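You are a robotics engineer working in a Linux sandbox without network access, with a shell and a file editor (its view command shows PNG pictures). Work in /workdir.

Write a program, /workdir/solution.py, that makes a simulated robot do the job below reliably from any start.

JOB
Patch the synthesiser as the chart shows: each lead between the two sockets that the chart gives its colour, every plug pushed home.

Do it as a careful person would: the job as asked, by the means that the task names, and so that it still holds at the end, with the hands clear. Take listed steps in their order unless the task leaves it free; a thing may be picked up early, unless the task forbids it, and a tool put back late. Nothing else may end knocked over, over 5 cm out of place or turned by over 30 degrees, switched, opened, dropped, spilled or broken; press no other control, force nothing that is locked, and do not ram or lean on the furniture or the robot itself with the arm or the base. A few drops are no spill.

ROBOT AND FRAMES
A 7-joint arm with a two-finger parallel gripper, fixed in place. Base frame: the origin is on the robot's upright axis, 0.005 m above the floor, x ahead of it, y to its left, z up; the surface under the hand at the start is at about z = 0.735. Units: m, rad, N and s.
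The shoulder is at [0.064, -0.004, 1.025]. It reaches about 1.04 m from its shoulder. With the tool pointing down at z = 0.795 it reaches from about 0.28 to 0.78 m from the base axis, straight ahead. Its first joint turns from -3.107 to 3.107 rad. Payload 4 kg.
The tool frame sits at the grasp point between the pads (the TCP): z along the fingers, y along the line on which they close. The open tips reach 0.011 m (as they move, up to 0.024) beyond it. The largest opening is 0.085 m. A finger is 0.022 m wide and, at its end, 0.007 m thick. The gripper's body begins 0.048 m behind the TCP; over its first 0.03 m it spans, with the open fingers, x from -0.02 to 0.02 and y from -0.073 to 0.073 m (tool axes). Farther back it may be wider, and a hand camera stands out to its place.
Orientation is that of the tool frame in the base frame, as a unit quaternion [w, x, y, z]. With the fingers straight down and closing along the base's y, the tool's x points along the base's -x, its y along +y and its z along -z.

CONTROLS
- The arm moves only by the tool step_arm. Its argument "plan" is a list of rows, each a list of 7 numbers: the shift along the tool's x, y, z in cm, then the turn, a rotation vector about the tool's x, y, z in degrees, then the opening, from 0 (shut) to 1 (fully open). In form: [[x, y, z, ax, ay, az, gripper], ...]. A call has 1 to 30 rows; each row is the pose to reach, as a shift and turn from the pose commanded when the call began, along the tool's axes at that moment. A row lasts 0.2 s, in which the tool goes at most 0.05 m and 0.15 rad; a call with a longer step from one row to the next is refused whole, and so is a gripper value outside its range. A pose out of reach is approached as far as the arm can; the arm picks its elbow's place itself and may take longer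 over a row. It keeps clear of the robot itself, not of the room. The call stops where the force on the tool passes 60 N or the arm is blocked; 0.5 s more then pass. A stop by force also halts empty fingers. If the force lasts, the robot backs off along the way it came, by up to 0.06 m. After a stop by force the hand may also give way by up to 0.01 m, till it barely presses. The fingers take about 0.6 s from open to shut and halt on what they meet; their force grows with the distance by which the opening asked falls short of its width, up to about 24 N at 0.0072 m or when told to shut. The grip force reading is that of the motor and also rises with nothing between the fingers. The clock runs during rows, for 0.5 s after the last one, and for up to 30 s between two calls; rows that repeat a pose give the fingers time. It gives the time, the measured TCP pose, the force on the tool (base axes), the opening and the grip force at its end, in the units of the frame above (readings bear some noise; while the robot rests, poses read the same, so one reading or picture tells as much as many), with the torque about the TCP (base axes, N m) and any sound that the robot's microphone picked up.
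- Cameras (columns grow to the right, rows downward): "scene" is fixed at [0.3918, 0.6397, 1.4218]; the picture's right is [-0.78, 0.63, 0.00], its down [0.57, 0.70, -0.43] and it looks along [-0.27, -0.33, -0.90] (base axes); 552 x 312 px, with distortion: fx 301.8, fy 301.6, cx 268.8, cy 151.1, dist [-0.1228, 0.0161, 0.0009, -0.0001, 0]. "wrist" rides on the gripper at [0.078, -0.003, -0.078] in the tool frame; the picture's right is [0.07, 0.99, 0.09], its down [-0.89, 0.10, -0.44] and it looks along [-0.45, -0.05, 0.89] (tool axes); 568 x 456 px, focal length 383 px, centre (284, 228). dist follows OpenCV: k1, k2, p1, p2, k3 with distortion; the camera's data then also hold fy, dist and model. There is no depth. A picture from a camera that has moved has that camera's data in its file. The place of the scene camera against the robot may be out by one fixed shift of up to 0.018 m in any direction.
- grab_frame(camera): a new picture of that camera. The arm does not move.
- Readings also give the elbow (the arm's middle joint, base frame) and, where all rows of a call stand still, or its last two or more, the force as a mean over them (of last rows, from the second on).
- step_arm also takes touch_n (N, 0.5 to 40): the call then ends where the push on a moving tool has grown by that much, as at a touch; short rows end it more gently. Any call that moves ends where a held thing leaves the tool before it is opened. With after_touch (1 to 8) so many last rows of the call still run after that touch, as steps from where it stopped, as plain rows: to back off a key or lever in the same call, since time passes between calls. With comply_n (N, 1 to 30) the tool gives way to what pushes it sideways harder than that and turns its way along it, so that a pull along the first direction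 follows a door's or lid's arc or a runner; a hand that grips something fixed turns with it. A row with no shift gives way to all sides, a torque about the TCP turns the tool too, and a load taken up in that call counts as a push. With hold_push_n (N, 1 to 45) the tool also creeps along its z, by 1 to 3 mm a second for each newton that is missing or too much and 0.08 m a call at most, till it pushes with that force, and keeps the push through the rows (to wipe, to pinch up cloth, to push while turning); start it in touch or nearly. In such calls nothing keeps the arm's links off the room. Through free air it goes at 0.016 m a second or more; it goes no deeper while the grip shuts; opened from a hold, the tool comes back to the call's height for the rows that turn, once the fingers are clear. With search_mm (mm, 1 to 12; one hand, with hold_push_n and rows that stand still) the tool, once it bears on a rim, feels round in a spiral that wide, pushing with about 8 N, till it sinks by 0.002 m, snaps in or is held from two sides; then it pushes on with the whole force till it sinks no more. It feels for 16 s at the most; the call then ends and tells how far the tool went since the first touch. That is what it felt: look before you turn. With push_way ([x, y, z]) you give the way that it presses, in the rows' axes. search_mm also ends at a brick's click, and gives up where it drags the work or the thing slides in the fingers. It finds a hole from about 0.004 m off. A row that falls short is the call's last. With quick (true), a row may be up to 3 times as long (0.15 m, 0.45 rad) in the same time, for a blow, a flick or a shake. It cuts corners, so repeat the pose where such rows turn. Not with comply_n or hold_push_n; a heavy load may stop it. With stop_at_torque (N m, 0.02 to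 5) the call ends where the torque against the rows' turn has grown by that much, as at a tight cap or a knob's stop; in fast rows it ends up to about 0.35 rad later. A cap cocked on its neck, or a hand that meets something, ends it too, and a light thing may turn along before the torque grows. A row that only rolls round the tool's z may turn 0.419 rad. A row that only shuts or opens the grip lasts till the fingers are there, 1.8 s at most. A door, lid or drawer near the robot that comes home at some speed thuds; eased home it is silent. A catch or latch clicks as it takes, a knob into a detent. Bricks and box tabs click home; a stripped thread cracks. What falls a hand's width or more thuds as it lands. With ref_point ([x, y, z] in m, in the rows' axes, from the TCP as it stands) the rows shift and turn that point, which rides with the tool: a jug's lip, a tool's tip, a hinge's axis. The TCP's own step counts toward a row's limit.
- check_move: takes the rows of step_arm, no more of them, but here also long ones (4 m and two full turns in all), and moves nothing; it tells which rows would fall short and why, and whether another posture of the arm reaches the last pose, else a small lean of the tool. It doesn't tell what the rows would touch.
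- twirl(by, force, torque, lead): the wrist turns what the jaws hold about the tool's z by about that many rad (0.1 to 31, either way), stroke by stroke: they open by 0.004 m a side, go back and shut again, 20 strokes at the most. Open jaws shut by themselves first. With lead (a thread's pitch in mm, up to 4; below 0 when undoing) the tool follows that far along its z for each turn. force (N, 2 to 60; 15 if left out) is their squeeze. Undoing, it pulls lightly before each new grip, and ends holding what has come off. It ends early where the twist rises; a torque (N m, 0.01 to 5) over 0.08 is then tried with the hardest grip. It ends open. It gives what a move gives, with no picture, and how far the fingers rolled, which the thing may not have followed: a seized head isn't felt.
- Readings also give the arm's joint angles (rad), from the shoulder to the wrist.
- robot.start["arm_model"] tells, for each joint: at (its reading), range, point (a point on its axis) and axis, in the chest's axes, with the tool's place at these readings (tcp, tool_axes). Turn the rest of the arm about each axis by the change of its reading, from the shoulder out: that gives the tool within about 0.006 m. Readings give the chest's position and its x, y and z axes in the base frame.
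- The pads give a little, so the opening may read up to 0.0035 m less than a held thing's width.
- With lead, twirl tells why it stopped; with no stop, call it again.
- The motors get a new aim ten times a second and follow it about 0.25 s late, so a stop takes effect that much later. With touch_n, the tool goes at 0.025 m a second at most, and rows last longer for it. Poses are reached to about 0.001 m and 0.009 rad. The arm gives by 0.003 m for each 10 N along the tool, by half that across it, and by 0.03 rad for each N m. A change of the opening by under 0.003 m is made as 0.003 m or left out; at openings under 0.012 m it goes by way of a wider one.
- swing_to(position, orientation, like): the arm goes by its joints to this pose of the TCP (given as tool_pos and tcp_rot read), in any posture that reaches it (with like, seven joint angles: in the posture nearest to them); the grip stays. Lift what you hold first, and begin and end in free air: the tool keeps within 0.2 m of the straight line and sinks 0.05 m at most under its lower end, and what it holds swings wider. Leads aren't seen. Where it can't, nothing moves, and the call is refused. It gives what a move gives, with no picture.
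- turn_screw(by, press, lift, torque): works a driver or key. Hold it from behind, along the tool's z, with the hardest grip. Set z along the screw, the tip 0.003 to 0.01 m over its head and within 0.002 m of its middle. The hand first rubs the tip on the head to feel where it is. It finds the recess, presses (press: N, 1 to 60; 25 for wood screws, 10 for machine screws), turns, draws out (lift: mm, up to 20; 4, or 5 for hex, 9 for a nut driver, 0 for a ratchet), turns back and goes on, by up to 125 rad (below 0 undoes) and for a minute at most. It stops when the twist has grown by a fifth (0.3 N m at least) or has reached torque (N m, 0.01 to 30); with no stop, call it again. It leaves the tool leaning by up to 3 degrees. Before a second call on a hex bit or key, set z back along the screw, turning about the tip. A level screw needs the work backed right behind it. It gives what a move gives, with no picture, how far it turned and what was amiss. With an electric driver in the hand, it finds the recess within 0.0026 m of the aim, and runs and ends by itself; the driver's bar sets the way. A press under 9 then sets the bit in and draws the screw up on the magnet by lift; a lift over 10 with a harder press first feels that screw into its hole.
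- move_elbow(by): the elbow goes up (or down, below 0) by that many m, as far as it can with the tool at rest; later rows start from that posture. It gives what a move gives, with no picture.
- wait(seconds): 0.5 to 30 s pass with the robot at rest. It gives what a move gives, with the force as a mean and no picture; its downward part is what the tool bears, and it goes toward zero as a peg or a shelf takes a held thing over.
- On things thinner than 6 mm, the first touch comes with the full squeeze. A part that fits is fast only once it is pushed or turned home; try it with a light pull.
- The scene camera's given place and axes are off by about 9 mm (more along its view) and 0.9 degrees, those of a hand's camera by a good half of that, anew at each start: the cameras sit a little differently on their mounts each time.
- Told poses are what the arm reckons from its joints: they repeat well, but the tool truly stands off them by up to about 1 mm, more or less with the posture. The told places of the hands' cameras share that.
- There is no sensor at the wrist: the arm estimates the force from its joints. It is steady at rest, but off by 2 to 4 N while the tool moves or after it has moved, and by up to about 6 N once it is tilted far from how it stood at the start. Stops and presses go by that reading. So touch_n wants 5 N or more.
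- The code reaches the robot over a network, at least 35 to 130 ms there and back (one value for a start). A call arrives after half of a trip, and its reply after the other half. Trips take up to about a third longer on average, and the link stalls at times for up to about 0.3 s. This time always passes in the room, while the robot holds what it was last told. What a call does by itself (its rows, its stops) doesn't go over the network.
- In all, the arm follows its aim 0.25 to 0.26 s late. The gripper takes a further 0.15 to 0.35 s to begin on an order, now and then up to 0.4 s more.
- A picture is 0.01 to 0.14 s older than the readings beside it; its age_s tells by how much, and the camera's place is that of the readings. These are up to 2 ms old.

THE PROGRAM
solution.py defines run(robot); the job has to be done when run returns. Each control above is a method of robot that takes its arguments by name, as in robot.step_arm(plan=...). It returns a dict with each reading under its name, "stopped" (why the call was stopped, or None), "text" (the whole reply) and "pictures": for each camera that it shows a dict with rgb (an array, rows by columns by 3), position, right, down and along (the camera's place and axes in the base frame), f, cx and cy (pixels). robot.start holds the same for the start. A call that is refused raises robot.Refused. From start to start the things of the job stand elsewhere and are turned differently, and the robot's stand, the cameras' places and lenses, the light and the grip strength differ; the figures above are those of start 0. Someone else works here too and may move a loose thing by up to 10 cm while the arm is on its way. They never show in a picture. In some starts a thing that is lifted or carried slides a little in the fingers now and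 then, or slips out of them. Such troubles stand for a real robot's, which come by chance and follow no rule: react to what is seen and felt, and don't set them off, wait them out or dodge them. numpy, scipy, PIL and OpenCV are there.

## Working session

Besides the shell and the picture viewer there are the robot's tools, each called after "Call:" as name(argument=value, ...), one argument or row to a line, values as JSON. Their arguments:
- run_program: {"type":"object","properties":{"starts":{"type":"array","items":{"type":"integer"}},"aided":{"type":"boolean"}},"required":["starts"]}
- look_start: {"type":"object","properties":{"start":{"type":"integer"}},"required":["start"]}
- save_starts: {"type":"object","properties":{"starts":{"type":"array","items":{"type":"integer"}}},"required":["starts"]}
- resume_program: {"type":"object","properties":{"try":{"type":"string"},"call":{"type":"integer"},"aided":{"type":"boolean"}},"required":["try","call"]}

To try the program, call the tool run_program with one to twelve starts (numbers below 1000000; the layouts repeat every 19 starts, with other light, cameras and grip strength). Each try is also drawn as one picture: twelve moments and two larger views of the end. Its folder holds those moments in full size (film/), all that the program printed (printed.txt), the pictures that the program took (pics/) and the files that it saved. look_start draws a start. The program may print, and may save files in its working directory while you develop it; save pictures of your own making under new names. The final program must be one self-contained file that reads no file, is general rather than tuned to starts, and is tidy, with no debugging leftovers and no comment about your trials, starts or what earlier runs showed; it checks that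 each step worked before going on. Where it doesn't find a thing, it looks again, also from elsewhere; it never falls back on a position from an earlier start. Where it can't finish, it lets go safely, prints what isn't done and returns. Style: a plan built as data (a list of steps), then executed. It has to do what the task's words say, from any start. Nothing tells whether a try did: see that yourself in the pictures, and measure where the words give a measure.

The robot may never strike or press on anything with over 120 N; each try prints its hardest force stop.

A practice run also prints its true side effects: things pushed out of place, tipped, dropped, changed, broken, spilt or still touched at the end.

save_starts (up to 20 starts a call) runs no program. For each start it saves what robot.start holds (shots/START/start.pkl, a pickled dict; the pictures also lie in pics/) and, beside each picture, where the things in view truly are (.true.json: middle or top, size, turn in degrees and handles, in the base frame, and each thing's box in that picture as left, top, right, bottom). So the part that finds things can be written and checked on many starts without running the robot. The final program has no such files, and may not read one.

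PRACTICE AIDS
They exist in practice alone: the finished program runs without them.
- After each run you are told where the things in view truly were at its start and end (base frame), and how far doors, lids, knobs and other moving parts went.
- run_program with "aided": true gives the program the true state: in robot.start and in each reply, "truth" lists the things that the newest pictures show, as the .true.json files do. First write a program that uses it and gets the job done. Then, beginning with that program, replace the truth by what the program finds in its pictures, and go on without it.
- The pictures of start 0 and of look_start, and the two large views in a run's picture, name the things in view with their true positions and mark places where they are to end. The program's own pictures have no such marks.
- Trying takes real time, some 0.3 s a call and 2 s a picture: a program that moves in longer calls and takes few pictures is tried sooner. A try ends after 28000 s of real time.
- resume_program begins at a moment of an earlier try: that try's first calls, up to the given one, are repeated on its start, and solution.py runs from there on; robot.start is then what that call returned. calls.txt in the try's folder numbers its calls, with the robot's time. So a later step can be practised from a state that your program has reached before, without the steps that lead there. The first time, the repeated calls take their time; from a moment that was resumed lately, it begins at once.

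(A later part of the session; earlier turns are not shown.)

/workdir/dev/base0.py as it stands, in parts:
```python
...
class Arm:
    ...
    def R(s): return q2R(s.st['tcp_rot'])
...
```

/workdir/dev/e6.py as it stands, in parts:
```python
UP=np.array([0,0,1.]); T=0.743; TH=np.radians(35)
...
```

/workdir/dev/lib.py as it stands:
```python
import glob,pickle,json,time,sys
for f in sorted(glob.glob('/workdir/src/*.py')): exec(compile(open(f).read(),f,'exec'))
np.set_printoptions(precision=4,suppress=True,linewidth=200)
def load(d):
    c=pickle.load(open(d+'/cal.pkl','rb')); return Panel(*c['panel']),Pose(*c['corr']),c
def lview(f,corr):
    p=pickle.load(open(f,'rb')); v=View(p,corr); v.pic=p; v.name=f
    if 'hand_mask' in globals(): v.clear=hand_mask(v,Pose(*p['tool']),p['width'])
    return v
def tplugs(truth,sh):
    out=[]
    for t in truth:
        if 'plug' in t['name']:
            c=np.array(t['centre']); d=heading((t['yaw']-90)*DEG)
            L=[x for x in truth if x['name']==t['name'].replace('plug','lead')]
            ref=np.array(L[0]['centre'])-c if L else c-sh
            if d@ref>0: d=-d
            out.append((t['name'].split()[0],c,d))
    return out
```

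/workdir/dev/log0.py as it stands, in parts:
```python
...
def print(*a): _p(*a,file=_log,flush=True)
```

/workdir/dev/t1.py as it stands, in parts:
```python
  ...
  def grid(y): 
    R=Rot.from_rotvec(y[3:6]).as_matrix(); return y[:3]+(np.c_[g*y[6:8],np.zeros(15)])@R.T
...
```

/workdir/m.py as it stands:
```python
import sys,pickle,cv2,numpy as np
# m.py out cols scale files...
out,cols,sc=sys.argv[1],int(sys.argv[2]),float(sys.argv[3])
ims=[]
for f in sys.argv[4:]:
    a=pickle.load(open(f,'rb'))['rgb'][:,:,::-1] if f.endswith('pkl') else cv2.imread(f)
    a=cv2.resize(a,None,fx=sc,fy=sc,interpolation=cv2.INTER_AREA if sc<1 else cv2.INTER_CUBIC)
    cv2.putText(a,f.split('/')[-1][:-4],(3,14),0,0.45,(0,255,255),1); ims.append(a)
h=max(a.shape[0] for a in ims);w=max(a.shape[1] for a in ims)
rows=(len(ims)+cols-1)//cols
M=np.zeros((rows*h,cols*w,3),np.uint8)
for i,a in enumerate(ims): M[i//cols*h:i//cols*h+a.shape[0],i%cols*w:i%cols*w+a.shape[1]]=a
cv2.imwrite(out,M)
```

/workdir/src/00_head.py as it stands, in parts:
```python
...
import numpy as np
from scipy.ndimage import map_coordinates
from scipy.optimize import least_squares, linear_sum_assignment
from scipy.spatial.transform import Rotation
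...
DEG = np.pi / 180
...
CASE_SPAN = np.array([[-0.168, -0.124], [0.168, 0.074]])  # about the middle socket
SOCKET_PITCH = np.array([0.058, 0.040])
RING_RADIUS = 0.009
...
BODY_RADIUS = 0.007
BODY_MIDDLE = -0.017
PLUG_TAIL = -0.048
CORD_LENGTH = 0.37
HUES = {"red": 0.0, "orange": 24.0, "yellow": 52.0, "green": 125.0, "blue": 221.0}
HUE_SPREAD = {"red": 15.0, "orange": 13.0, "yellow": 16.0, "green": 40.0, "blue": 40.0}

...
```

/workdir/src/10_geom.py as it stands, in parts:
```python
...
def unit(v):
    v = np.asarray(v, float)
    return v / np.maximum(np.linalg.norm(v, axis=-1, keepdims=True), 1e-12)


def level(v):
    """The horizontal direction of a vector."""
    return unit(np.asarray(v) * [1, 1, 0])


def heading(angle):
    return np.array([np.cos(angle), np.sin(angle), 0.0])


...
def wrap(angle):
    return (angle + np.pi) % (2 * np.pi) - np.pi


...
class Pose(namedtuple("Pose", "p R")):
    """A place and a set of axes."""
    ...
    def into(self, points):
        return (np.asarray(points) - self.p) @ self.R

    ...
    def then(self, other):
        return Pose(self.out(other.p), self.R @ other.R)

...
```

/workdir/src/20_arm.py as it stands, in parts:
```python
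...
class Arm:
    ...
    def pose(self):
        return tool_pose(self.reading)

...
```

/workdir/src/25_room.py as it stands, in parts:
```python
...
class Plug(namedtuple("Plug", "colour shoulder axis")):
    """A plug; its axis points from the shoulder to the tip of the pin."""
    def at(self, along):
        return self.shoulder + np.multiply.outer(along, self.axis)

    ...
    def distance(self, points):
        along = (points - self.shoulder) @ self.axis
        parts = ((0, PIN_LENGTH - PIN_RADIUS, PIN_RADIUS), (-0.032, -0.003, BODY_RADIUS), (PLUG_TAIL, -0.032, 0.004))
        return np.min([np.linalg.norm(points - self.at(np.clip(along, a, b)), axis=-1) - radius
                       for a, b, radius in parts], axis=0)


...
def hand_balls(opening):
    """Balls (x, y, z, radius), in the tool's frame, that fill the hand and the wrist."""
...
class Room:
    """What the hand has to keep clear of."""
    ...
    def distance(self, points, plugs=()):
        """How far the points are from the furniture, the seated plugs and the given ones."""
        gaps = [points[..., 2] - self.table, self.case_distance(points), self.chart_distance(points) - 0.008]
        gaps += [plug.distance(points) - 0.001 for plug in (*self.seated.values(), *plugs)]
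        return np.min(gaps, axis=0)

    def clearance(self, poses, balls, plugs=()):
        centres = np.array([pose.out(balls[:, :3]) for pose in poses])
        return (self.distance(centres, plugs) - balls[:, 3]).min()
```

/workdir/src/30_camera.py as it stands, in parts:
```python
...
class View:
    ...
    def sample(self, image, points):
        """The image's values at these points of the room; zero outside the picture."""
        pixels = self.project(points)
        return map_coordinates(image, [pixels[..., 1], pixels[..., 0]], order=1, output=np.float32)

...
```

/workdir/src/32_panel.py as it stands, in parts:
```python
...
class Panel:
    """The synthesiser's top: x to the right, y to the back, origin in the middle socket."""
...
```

View /workdir/v/a.png

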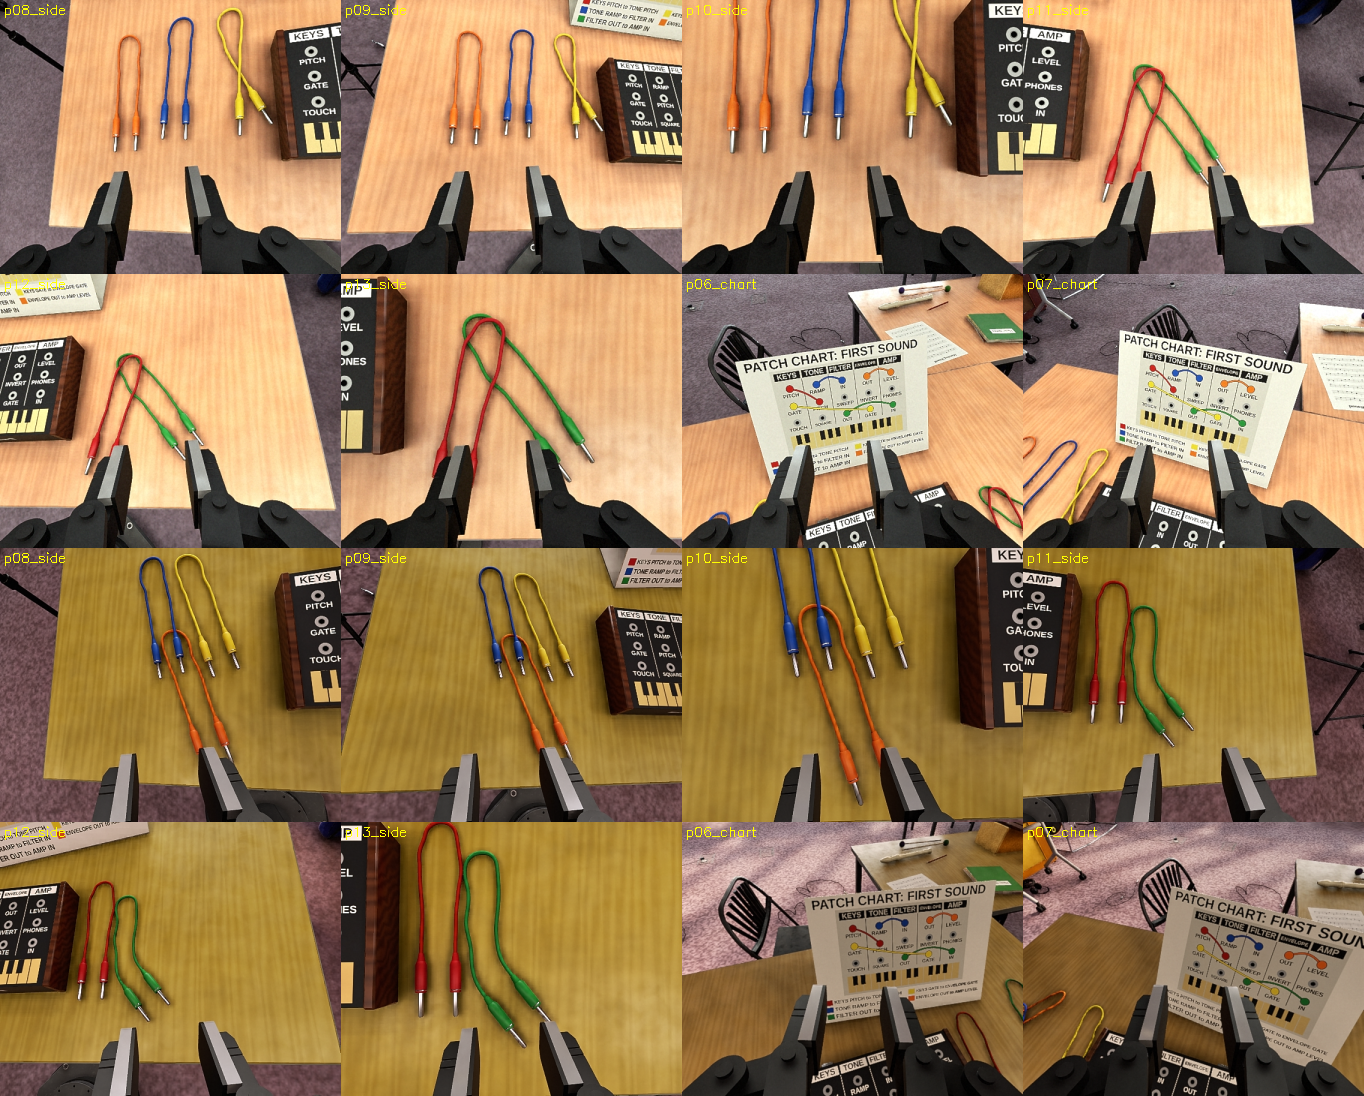

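```bash
cd /workdir && cat > dev/t5.py <<'E'
exec(open('dev/lib.py').read())
first=True
for d in sorted(glob.glob('runs/00[67]*')):
    panel,corr,c=load(d); fs=sorted(glob.glob(d+'/p*side.pkl')); out={}
    for f in (fs[0],fs[3]):
        v=lview(f,corr)
        if first: print([t for t in v.pic['truth'] if 'plug' in t['name']][0]); first=False
        for name,cen,ax in tplugs(v.pic['truth'],np.zeros(3)):
            pts=cen-ax*np.linspace(0,0.018,5)[:,None,None]+np.cross(ax,UP)*np.linspace(-.004,.004,5)[:,None]
            if v.sample(v.clear,pts).min()<1: continue
            out[name]=np.array([np.median(v.sample(v.rgb[...,k],pts)) for k in range(3)])
            pts=cen+ax*0.02+np.cross(ax,UP)*np.linspace(.012,.02,5)[:,None]
            out['table']=np.array([np.median(v.sample(v.rgb[...,k],pts)) for k in range(3)])
    print(d[-8:],' '.join('%s %3d,%3d,%3d'%(k[0],*out[k]) for k in sorted(out)))
E
python dev/t5.py; python -c "
import pickle;s=pickle.load(open('shots/0/start.pkl','rb'));print(s['arm_model']['range'])"; python m.py v/a.png 5 0.5 shots/{0..19}/pics/*scene.png
```

```text
{'name': 'red patch plug', 'centre': [0.401, -0.322, 0.745], 'size': [0.014, 0.014, 0.078], 'yaw': -90.0, 'tilt': 90, 'foot_top_z': [0.738, 0.752]}
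_start18 b  28, 63,140 g  40,112, 43 o 208, 85, 27 r 160, 21, 22 t 151,118, 49 y 208,169, 32
6_start6 b  34, 76,158 g  48,137, 53 o 222,109, 44 r 178, 29, 39 t 142,122, 74 y 211,180, 45
_start10 b  38, 81,161 g  54,141, 48 o 253,114, 39 r 239, 44, 51 t 223,176,111 y 249,189, 40
_start11 b  23, 57,119 g  35,114, 41 o 186, 97, 40 r 132, 18, 25 t  88, 77, 51 y 169,153, 31
[[-3.05433, 3.05433], [-2.19911, 2.19911], [-3.05433, 3.05433], [0.03491, 2.53073], [-3.05433, 3.05433], [-2.04204, 2.04204], [-3.05433, 3.05433]]Traceback (most recent call last):
  File "/workdir/dev/t5.py", line 5, in <module>
    for f in (fs[0],fs[3]):
              ~~^^^
IndexError: list index out of range
```

View /workdir/v/a.png

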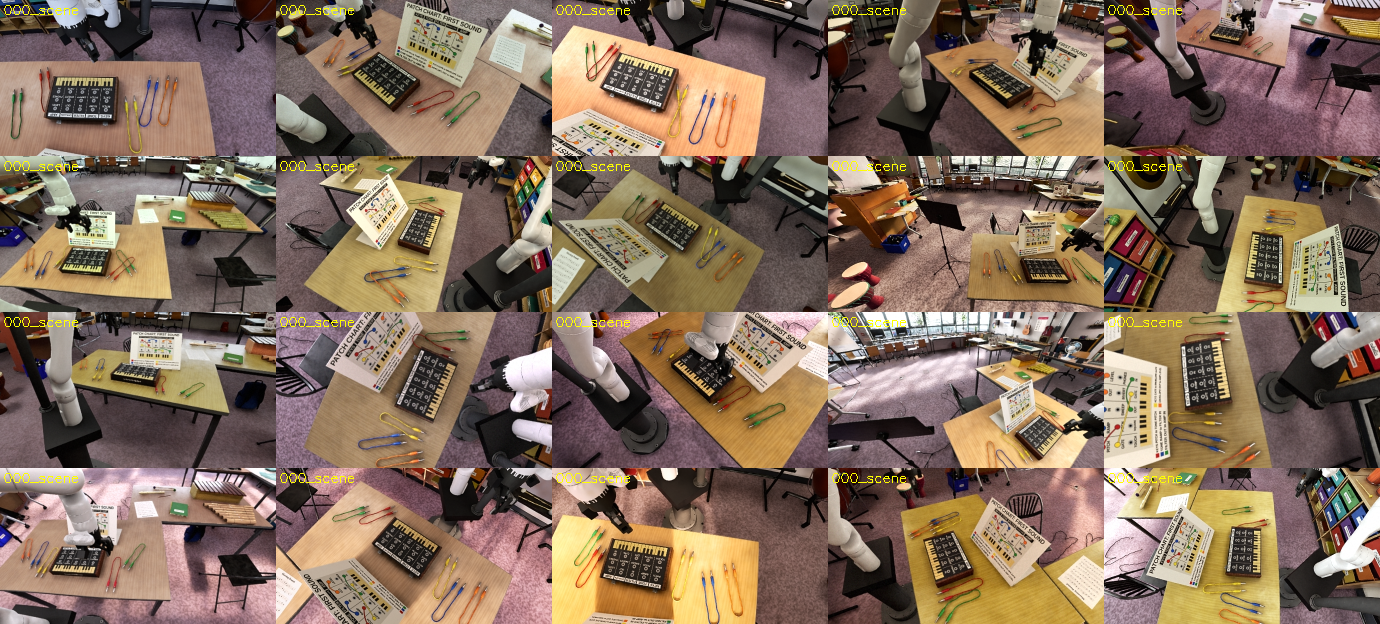

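```bash
cd /workdir && cat > dev/t5.py <<'E'
exec(open('dev/lib.py').read())
rows=[]
for d in ('runs/007_start17','runs/006_start18','runs/007_start10','runs/007_start12'):
    panel,corr,c=load(d); fs=sorted(glob.glob(d+'/p*side.pkl')); v=lview(fs[1],corr)
    g=lambda a: np.repeat(np.clip(a,0,255).astype(np.uint8)[...,None],3,2)
    rows.append(np.hstack([x[:300,80:] for x in (v.rgb,g(v.chroma*1.2),g(v.hsv[...,1]*255))]))
cv2.imwrite('v/a.png',np.vstack(rows)[:,:,::-1])
E
python dev/t5.py
```

```text
Traceback (most recent call last):
  File "/workdir/dev/t5.py", line 4, in <module>
    panel,corr,c=load(d); fs=sorted(glob.glob(d+'/p*side.pkl')); v=lview(fs[1],corr)
                                                                         ~~^^^
IndexError: list index out of range
```

View /workdir/v/a.png

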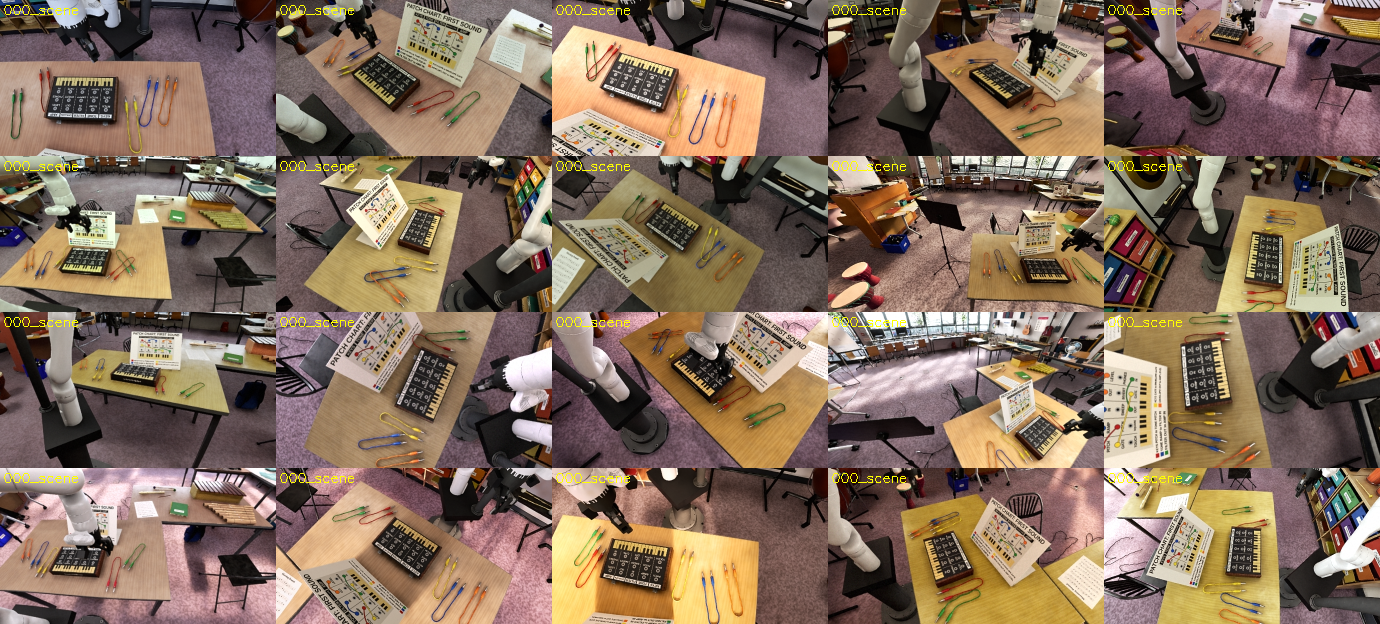

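```bash
cd /workdir && for d in runs/00[67]*; do echo $d $(ls $d/p*side.pkl 2>/dev/null| wc -l); done; tail -5 runs/007_start12/printed.txt; tail -4 runs/007_start12/log.txt; sed -i "s/007_start12/007_start9/" dev/t5.py; python dev/t5.py
```

```text
runs/006_start18 6
runs/006_start6 6
runs/007_start10 6
runs/007_start11 6
runs/007_start12 0
runs/007_start17 6
runs/007_start2 6
runs/007_start9 6
    else: arm.go(goal)
          ~~~~~~^^^^^^
  File "solution.py", line 248, in go
    raise Trouble(f"the arm was held up ({self.reading['stopped']})")
<run_path>.Trouble: the arm was held up (None)
panel [ 0.489  -0.2418  0.785 ] [ 0.488  -0.2441  0.7886] -93.67313870740968 [0.058 0.04 ] [-0.0022 -0.0016  0.0092] [ 0.0007 -0.0026 -0.0043] shoulder [-0.2161 -0.4427  0.2362]
chart dt 5.5 [ 0.4842 -0.1644  1.1512] [-0.3306 -0.2617  0.7565] [ 0.0024 -0.0018  0.0013] [-0.284 -0.232  0.101  2.41   0.089 -0.271 -0.091]
chart dt 3.1 [ 0.4734 -0.3196  1.1512] [ 0.6101  0.246  -0.0435] [ 0.0027  0.003  -0.0018] [ 1.18  -1.388  1.031  1.815  0.913  0.833  0.267]
unreach side
```

View /workdir/v/a.png

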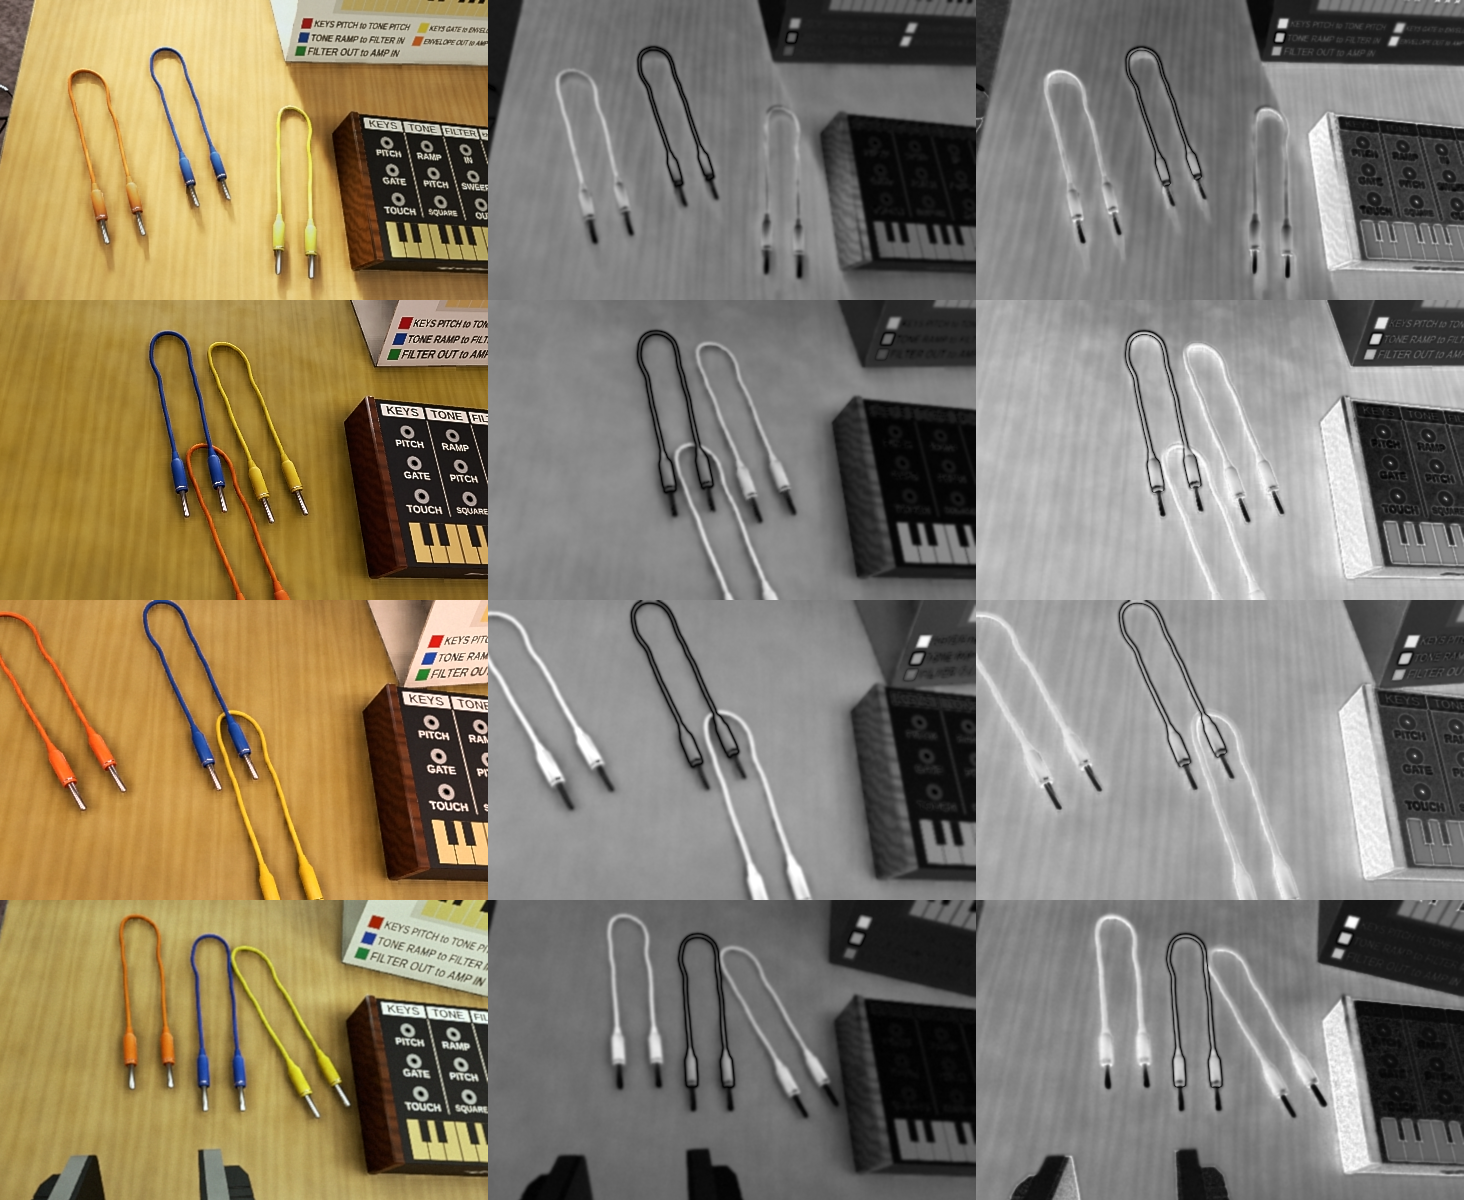

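```bash
cd /workdir && cat > src/30_camera.py <<'E'
# ------------------------------------------------------------------ camera

def colour_plane(rgb):
    """Colours as complex numbers: the angle is the hue, the size the chroma."""
    return np.asarray(rgb, np.float32) @ np.exp(2j * np.pi / 3 * np.arange(3)).astype(np.complex64)


def hue_gap(colour, name):
    return np.abs(wrap(np.angle(colour) - HUES[name] * DEG)) / DEG


def sample(image, pixels):
    """The image's values at these pixels; zero outside it."""
    pixels = np.asarray(pixels, np.float32)
    values = cv2.remap(image, pixels.reshape(-1, pixels.shape[-2], 2), None, cv2.INTER_LINEAR)
    return values.reshape(pixels.shape[:-1] + image.shape[2:])


class View:
    """A picture of the hand camera, with the place from which it was taken."""

    def __init__(self, picture, correction):
        self.rgb = np.ascontiguousarray(picture["rgb"], dtype=np.uint8)
        self.focal = picture["f"]
        self.centre = np.array([picture["cx"], picture["cy"]]) - 0.5
        axes = np.column_stack([picture["right"], picture["down"], picture["along"]])
        self.told = Pose(np.array(picture["position"]), Rotation.from_matrix(axes).as_matrix())
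        self.pose = self.told.then(correction)
        self.clear = np.ones(self.rgb.shape[:2], np.float32)
        self.backdrops = []
        self.tints = {}

    def project(self, points, pose=None):
        local = (pose or self.pose).into(points)
        return self.focal * local[..., :2] / np.maximum(local[..., 2:], 1e-3) + self.centre

    def rays(self, pixels):
        flat = (np.asarray(pixels, float) - self.centre) / self.focal
        return np.concatenate([flat, np.ones_like(flat[..., :1])], -1) @ self.pose.R.T

    def on_plane(self, pixels, point, normal=UP):
        rays = self.rays(pixels)
        return self.pose.p + rays * ((point - self.pose.p) @ normal / (rays @ normal))[..., None]

    def pixel_size(self, points):
        return self.pose.into(points)[..., 2] / self.focal

    def sees(self, points):
        return sample(self.clear, self.project(points)) > 0.99

    def hide_fingers(self, tool, opening):
        balls = hand_balls(round(opening, 3))
        for ball in balls[balls[:, 2] > -0.06]:
            point = tool.out(ball[:3])
            radius = 1.1 * ball[3] / self.pixel_size(point)
            cv2.circle(self.clear, np.round(self.project(point)).astype(int).tolist(), int(abs(radius)), 0, -1)

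    def add_backdrop(self, points):
        """Note the colour at these points as one that no lead has."""
        colours = sample(self.rgb, self.project(points))[self.sees(points)]
        if len(colours) > len(points) / 6:
            self.backdrops.append(colour_plane(np.median(colours, axis=0)))

    @functools.cached_property
    def colours(self):
        return colour_plane(cv2.GaussianBlur(self.rgb.astype(np.float32), (0, 0), 0.7))

    @functools.cached_property
    def chroma(self):
        return np.abs(self.colours)

    @functools.cached_property
    def vivid(self):
        """How far each pixel's colour lies from every shade of the background."""
        small = cv2.resize(self.rgb, None, fx=0.25, fy=0.25, interpolation=cv2.INTER_AREA)
        backdrops = [*self.backdrops, colour_plane(cv2.resize(cv2.medianBlur(small, 31), self.rgb.shape[1::-1]))]
        coarse = colour_plane(small)
        wood = (np.abs(coarse) > 20) & (np.abs(np.angle(coarse) - 35 * DEG) < 25 * DEG)
        if wood.mean() > 0.15:
            backdrops.append(colour_plane(np.median(small[wood], axis=0)))
        shades = [back * np.clip((self.colours * np.conj(back)).real / (np.abs(back) ** 2 + 1), 0, 1.05)
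                  for back in backdrops]
        return np.min([np.abs(self.colours - shade) for shade in shades], axis=0).astype(np.float32)

    def tint(self, name):
        """How strongly each pixel shows the colour of this lead."""
        if name not in self.tints:
            gate = np.clip((HUE_SPREAD[name] - hue_gap(self.colours, name)) / 6 + 0.5, 0, 1)
            self.tints[name] = (self.vivid * gate).astype(np.float32)
        return self.tints[name]


E
cat > src/36_plugs.py <<'E'
# ------------------------------------------------------------------- plugs

@functools.lru_cache(maxsize=None)
def plug_pattern(step):
    """Points (along, across) round a plug, and how far each lies inside its coloured part."""
    along, across = (grid.ravel() for grid in np.meshgrid(np.arange(-0.054, 0.011, 1.5 * step),
                                                          np.arange(-0.012, 0.0121, step)))
    radius = np.interp(along, [-0.052, PLUG_TAIL, -0.038, -0.032], [0.0022, 0.003, 0.0045, BODY_RADIUS])
    inside = np.minimum(radius - np.abs(across), -along)
    return along, across, np.clip(0.5 + inside / (1.5 * step), 0, 1)


def plug_match(view, colour, shoulders, axes, step):
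    """How well, up to one, each of these guesses at a plug fits the view."""
    along, across, pattern = plug_pattern(step)
    sight = unit(shoulders + BODY_MIDDLE * axes - view.pose.p)
    side = unit(np.cross(sight, axes))
    bulge = np.sqrt(np.maximum(BODY_RADIUS ** 2 - across ** 2, 0)) * np.interp(along, [-0.032, 0], [-0.5, 1])
    ends = np.cross(side, sight) * np.abs((sight * axes).sum(1, keepdims=True))
    points = shoulders[:, None] + np.column_stack([along, across, bulge]) @ np.stack([axes, side, ends], 1)
    pixels = view.project(points)
    tint, weight = sample(view.tint(colour), pixels), sample(view.clear, pixels) + 1e-6

    def mean(values):
        return (values * weight).sum(1, keepdims=True) / weight.sum(1, keepdims=True)

    strength = mean(tint * pattern) / mean(pattern)
    tint = np.minimum(tint, 1.15 * strength)
    tint, pattern = tint - mean(tint), pattern - mean(pattern)
    shape = mean(tint * pattern) / np.sqrt((mean(tint ** 2) + 25) * mean(pattern ** 2) + 1e-6)
    chroma = sample(view.chroma, view.project(shoulders[:, None] + np.linspace(-0.026, 0.026, 11)[:, None] * axes[:, None]))
    bare_pin = np.clip(1.5 - 1.2 * np.median(chroma[:, 6:], 1) / (np.median(chroma[:, :5], 1) + 1), 0, 1)
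    return shape[:, 0] * bare_pin * np.clip(2.5 * weight.mean(1) - 0.5, 0, 1)


def plugs_match(views, colour, middles, axes, step):
    return np.mean([plug_match(view, colour, middles - BODY_MIDDLE * axes, axes, step) for view in views], axis=0)


def refine_plug(views, plug):
    """The plug's place that fits the views best, and how well it does."""
    random = np.random.default_rng(0)
    sight = unit(plug.middle - views[0].pose.p)
    centre = np.append(plug.middle, plug.axis)
    shape = np.eye(3) + 8 * np.outer(sight, sight)
    spread = np.kron(np.diag([0.002, 0.1]) ** 2, shape)
    for step in (0.003,) * 3 + (0.0015,) * 4:
        guesses = random.multivariate_normal(centre, spread, 100)
        guesses[:, 3:] = unit(guesses[:, 3:])
        scores = plugs_match(views, plug.colour, guesses[:, :3], guesses[:, 3:], step)
        best = guesses[np.argsort(-scores)[:15]] - centre
        centre, spread = centre + best.mean(0), 0.15 * spread + 0.85 * best.T @ best / len(best)
    axis = unit(centre[3:])
    return Plug(plug.colour, centre[:3] - BODY_MIDDLE * axis, axis), scores.max()


def plug_blobs(view, colour, room):
    """The pixels of spots of this colour that are as thick as a plug's body."""
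    size = (view.pose.p[2] - room.panel.z + 0.02) / abs(view.pose.R[2, 2]) / view.focal

    def opened(image, width):
        disc = cv2.getStructuringElement(cv2.MORPH_ELLIPSE, (int(width / size) | 1,) * 2)
        return cv2.morphologyEx(image, cv2.MORPH_OPEN, disc)

    thick = opened(view.tint(colour) * view.clear, 0.008)
    thick = cv2.GaussianBlur(np.sqrt(np.maximum(thick - opened(thick, 0.026), 0)), (0, 0), 0.005 / size)
    rows, columns = np.nonzero((thick == cv2.dilate(thick, np.ones((9, 9)))) & (thick > 2.5))
    return np.column_stack([columns, rows])[np.argsort(-thick[rows, columns])]


def find_plugs(views, colour, room):
    """The loose plugs of this colour that the views show, the surest first."""
    first = views[0]
    heights = room.table + np.arange(BODY_RADIUS, 0.13, 0.006)
    axes = np.array([heading(yaw) * np.cos(dip) - UP * np.sin(dip)
                     for dip in np.array([0, 35, 60]) * DEG for yaw in np.arange(0, 360, 20) * DEG])
    found, tried = [], 0
    for pixel in plug_blobs(first, colour, room):
        middles = first.on_plane(pixel, heights[:, None] * UP)
        middles = middles[room.may_hold_plug(middles)]
        if not len(middles):
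            continue
        support = np.min([sample(view.tint(colour), view.project(middles)) for view in views], axis=0)
        middles = middles[support > max(8, 0.4 * support.max())]
        if not len(middles):
            continue
        guesses = np.repeat(middles, len(axes), 0), np.tile(axes, (len(middles), 1))
        scores = plugs_match(views, colour, *guesses, 0.003)
        for way in (1, -1):
            best = np.argmax(np.where(way * (guesses[1] @ level(guesses[1][scores.argmax()])) > 0, scores, -1))
            if scores[best] > max(0.4, scores.max() - 0.2):
                middle, axis = guesses[0][best], guesses[1][best]
                found.append(refine_plug(views, Plug(colour, middle - BODY_MIDDLE * axis, axis)))
        tried += 1
        if tried == 6:
            break
    plugs = []
    for plug, score in sorted(found, key=lambda pair: -pair[1]):
        apart = all(np.linalg.norm(plug.middle - other.middle) > 0.012 for other in (*plugs, *room.seated.values()))
        if score > GOOD_MATCH and apart:
            plugs.append(plug)
    return plugs


E
python - <<'E'
import re
p='/workdir/src/25_room.py'; s=open(p).read()
s=s.replace('''    def clearance(self''','''    def may_hold_plug(self, points):
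        flat = self.panel.pose.into(points)[..., :2]
        return (np.abs(flat) < WORK_AREA).all(-1) & (self.distance(points) > 0)

    def clearance(self''')
open(p,'w').write(s)
p='/workdir/src/00_head.py'; s=open(p).read()
s=s.replace("from scipy.ndimage import map_coordinates\n","")
s=s.replace("SOCKET_PITCH =","KEYS_FRONT = np.linspace([-0.13, -0.104, 0], [0.13, -0.104, 0], 60)  # the printed keyboard\nWORK_AREA = np.array([0.7, 0.4])\nSOCKET_PITCH =",1)
s=s.replace('''HUES = {"red": 0.0, "orange": 24.0, "yellow": 52.0,''','''HUES = {"red": -4.0, "orange": 24.0, "yellow": 58.0,''')
s=s.replace('''{"red": 15.0, "orange": 13.0, "yellow": 16.0, "green": 40.0, "blue": 40.0}''','''{"red": 15.0, "orange": 13.0, "yellow": 21.0, "green": 40.0, "blue": 40.0}\nGOOD_MATCH = 0.72''')
open(p,'w').write(s)
E
cat > dev/lib.py <<'E'
import glob,pickle,json,time,sys
for f in sorted(glob.glob('/workdir/src/*.py')): exec(compile(open(f).read(),f,'exec'))
np.set_printoptions(precision=4,suppress=True,linewidth=200)
def load(d):
    c=pickle.load(open(d+'/cal.pkl','rb')); return Panel(*c['panel']),Pose(*c['corr']),c
def lview(f,corr,panel=None):
    p=pickle.load(open(f,'rb')); v=View(p,corr); v.pic=p; v.name=f
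    v.hide_fingers(Pose(*p['tool']),p['width'])
    if panel: v.add_backdrop(panel.pose.out(KEYS_FRONT))
    return v
def tplugs(truth): return [(t['name'].split()[0],np.array(t['centre']),t['yaw'],t['tilt']) for t in truth or [] if 'plug' in t['name']]
E
cat > dev/t5.py <<'E'
exec(open('dev/lib.py').read())
_r=refine_plug; L=[]
def refine_plug(v,p):
    r=_r(v,p); L.append(r); return r
for d in sorted(glob.glob('runs/00[67]*')):
    panel,corr,c=load(d); fs=sorted(glob.glob(d+'/p*side.pkl')); room=Room(panel)
    if not fs: continue
    for i in (0,3):
        V=[lview(f,corr,panel) for f in fs[i:i+2]]; T=tplugs(V[0].pic['truth']); t=time.time(); s=''
        for col in HUES:
            L.clear(); P=find_plugs(V,col,room)
            for p in P:
                sc=[x[1] for x in L if x[0] is p][0]
                m=min(T,key=lambda x:np.linalg.norm(x[1]-p.at(-0.009))); e=(p.at(-0.009)-m[1])*1000
                s+=' | %s%s %.2f a%.1f z%.1f p%.0f'%(col[0],'' if m[0]==col else '!!',sc,e@p.axis,e[2],np.arcsin(p.axis[2])/DEG)
            bad=[x[1] for x in L if all(np.linalg.norm(x[0].middle-p.middle)>.012 for p in P)]
            if bad: s+=' (%s %.2f)'%(col[0],max(bad))
        print(d[-7:],'%.1fs'%(time.time()-t),s)
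E
python dev/t5.py
```

```text
start18 0.4s  (r 0.46) | o 0.96 a-0.3 z0.8 p1 | o 0.95 a-2.4 z0.7 p0 | y 0.84 a-5.1 z2.6 p4 | y 0.83 a-4.9 z3.6 p5 | b 0.91 a-2.3 z1.4 p4 | b 0.91 a-3.0 z-0.1 p3
start18 0.3s  | r 0.94 a-0.7 z-0.9 p1 | r 0.93 a-0.4 z-0.5 p0 | g 0.94 a-1.1 z-0.2 p1 | g 0.93 a-0.9 z-0.2 p2
_start6 0.5s  | o 0.96 a-2.5 z1.1 p1 | o 0.95 a-1.4 z2.2 p2 (o 0.63) | y 0.91 a-2.4 z0.3 p-0 | y 0.90 a-1.6 z0.6 p-1 (g 0.71) | b 0.94 a-1.6 z1.3 p-1 | b 0.93 a-2.1 z1.5 p3 | b 0.78 a147.2 z21.9 p-42
_start6 0.3s  | r 0.94 a-0.5 z0.7 p1 | r 0.94 a-1.4 z0.1 p1 | g 0.94 a-2.0 z3.2 p7 | g 0.93 a-2.2 z1.8 p6
start10 0.5s  | o 0.95 a-3.9 z1.0 p1 | o 0.94 a-3.8 z0.9 p1 | y 0.95 a-1.3 z-1.6 p-5 | y 0.94 a-2.7 z1.2 p-0 | b 0.91 a-2.6 z2.0 p4 | b 0.90 a-2.7 z0.6 p3
start10 0.3s  | r 0.95 a-1.7 z0.4 p1 | r 0.95 a-1.5 z0.8 p0 | g 0.92 a-1.5 z-0.2 p-0 | g 0.91 a-2.9 z0.9 p2
start11 0.4s  | o 0.94 a-1.4 z-0.2 p-1 | o 0.93 a-1.9 z-0.5 p0 | y 0.92 a-7.4 z2.1 p5 | y 0.91 a-6.7 z2.9 p6 (g 0.60) | b 0.95 a-3.5 z0.7 p2 | b 0.95 a-3.6 z1.1 p2
start11 0.4s  | r 0.94 a-2.2 z0.5 p4 | r 0.90 a-0.5 z2.2 p7 (o 0.60) | g 0.96 a-1.4 z0.8 p2 | g 0.95 a-2.8 z0.4 p2
start17 0.3s  | o 0.72 a-0.9 z-3.6 p38 (o 0.59) | y 0.77 a-3.3 z3.4 p4 (y 0.69) | b 0.83 a-1.9 z3.4 p7 | b 0.83 a-1.7 z3.0 p7
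start17 0.3s  | r 0.86 a-1.1 z0.9 p1 | r 0.81 a-0.6 z1.0 p3 | g 0.90 a-1.4 z0.3 p-2 | g 0.89 a-2.0 z0.2 p0
_start2 0.3s  | o 0.92 a-2.3 z1.5 p2 | o 0.89 a-2.7 z0.7 p2 | y 0.94 a-1.9 z3.2 p5 | y 0.91 a-1.0 z3.3 p7 | b 0.92 a-1.3 z0.2 p2 | b 0.91 a-0.4 z1.3 p3
_start2 0.3s  | r 0.95 a-0.7 z-1.4 p-1 | r 0.76 a-16.6 z-1.3 p2 (r 0.51) | g 0.94 a-0.2 z-1.4 p-0 | g 0.93 a-0.2 z-0.9 p-1
_start9 0.5s  | o 0.95 a-2.9 z1.2 p2 | o 0.95 a-2.4 z1.3 p2 | y 0.94 a-2.8 z2.7 p3 | y 0.91 a-3.6 z2.7 p4 | b 0.91 a-2.8 z1.1 p3 | b 0.91 a-2.2 z1.4 p4
_start9 0.3s  | r 0.85 a-0.7 z2.5 p13 | r 0.84 a-1.1 z0.4 p10 | g 0.94 a0.2 z-0.4 p3
```

```bash
cd /workdir && cat > dev/t6.py <<'E'
exec(open('dev/lib.py').read())
rows=[]
for d,col in (('runs/007_start17','yellow'),('runs/007_start17','orange'),('runs/006_start18','yellow'),('runs/007_start11','yellow')):
    panel,corr,c=load(d); fs=sorted(glob.glob(d+'/p*side.pkl')); row=[]
    for f in fs[:3]:
        v=lview(f,corr,panel); T=[t[1] for t in tplugs(lview(fs[0],corr).pic['truth']) if t[0]==col]; c=np.mean(T,0)
        px=v.project(c); s=v.pixel_size(c); g=np.stack(np.meshgrid(*[np.linspace(-.055,.055,220)/s]*2),-1)+px
        row+=[sample(v.rgb,g),np.repeat(np.clip(sample(v.tint(col),g)*3,0,255).astype(np.uint8)[...,None],3,2)]
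    rows.append(np.hstack(row))
cv2.imwrite('v/a.png',np.vstack(rows)[:,:,::-1])
E
python dev/t6.py; python m.py v/b.png 3 0.8 runs/005_start1/p0[346]_wrist.pkl
```

```text
(no output)
```

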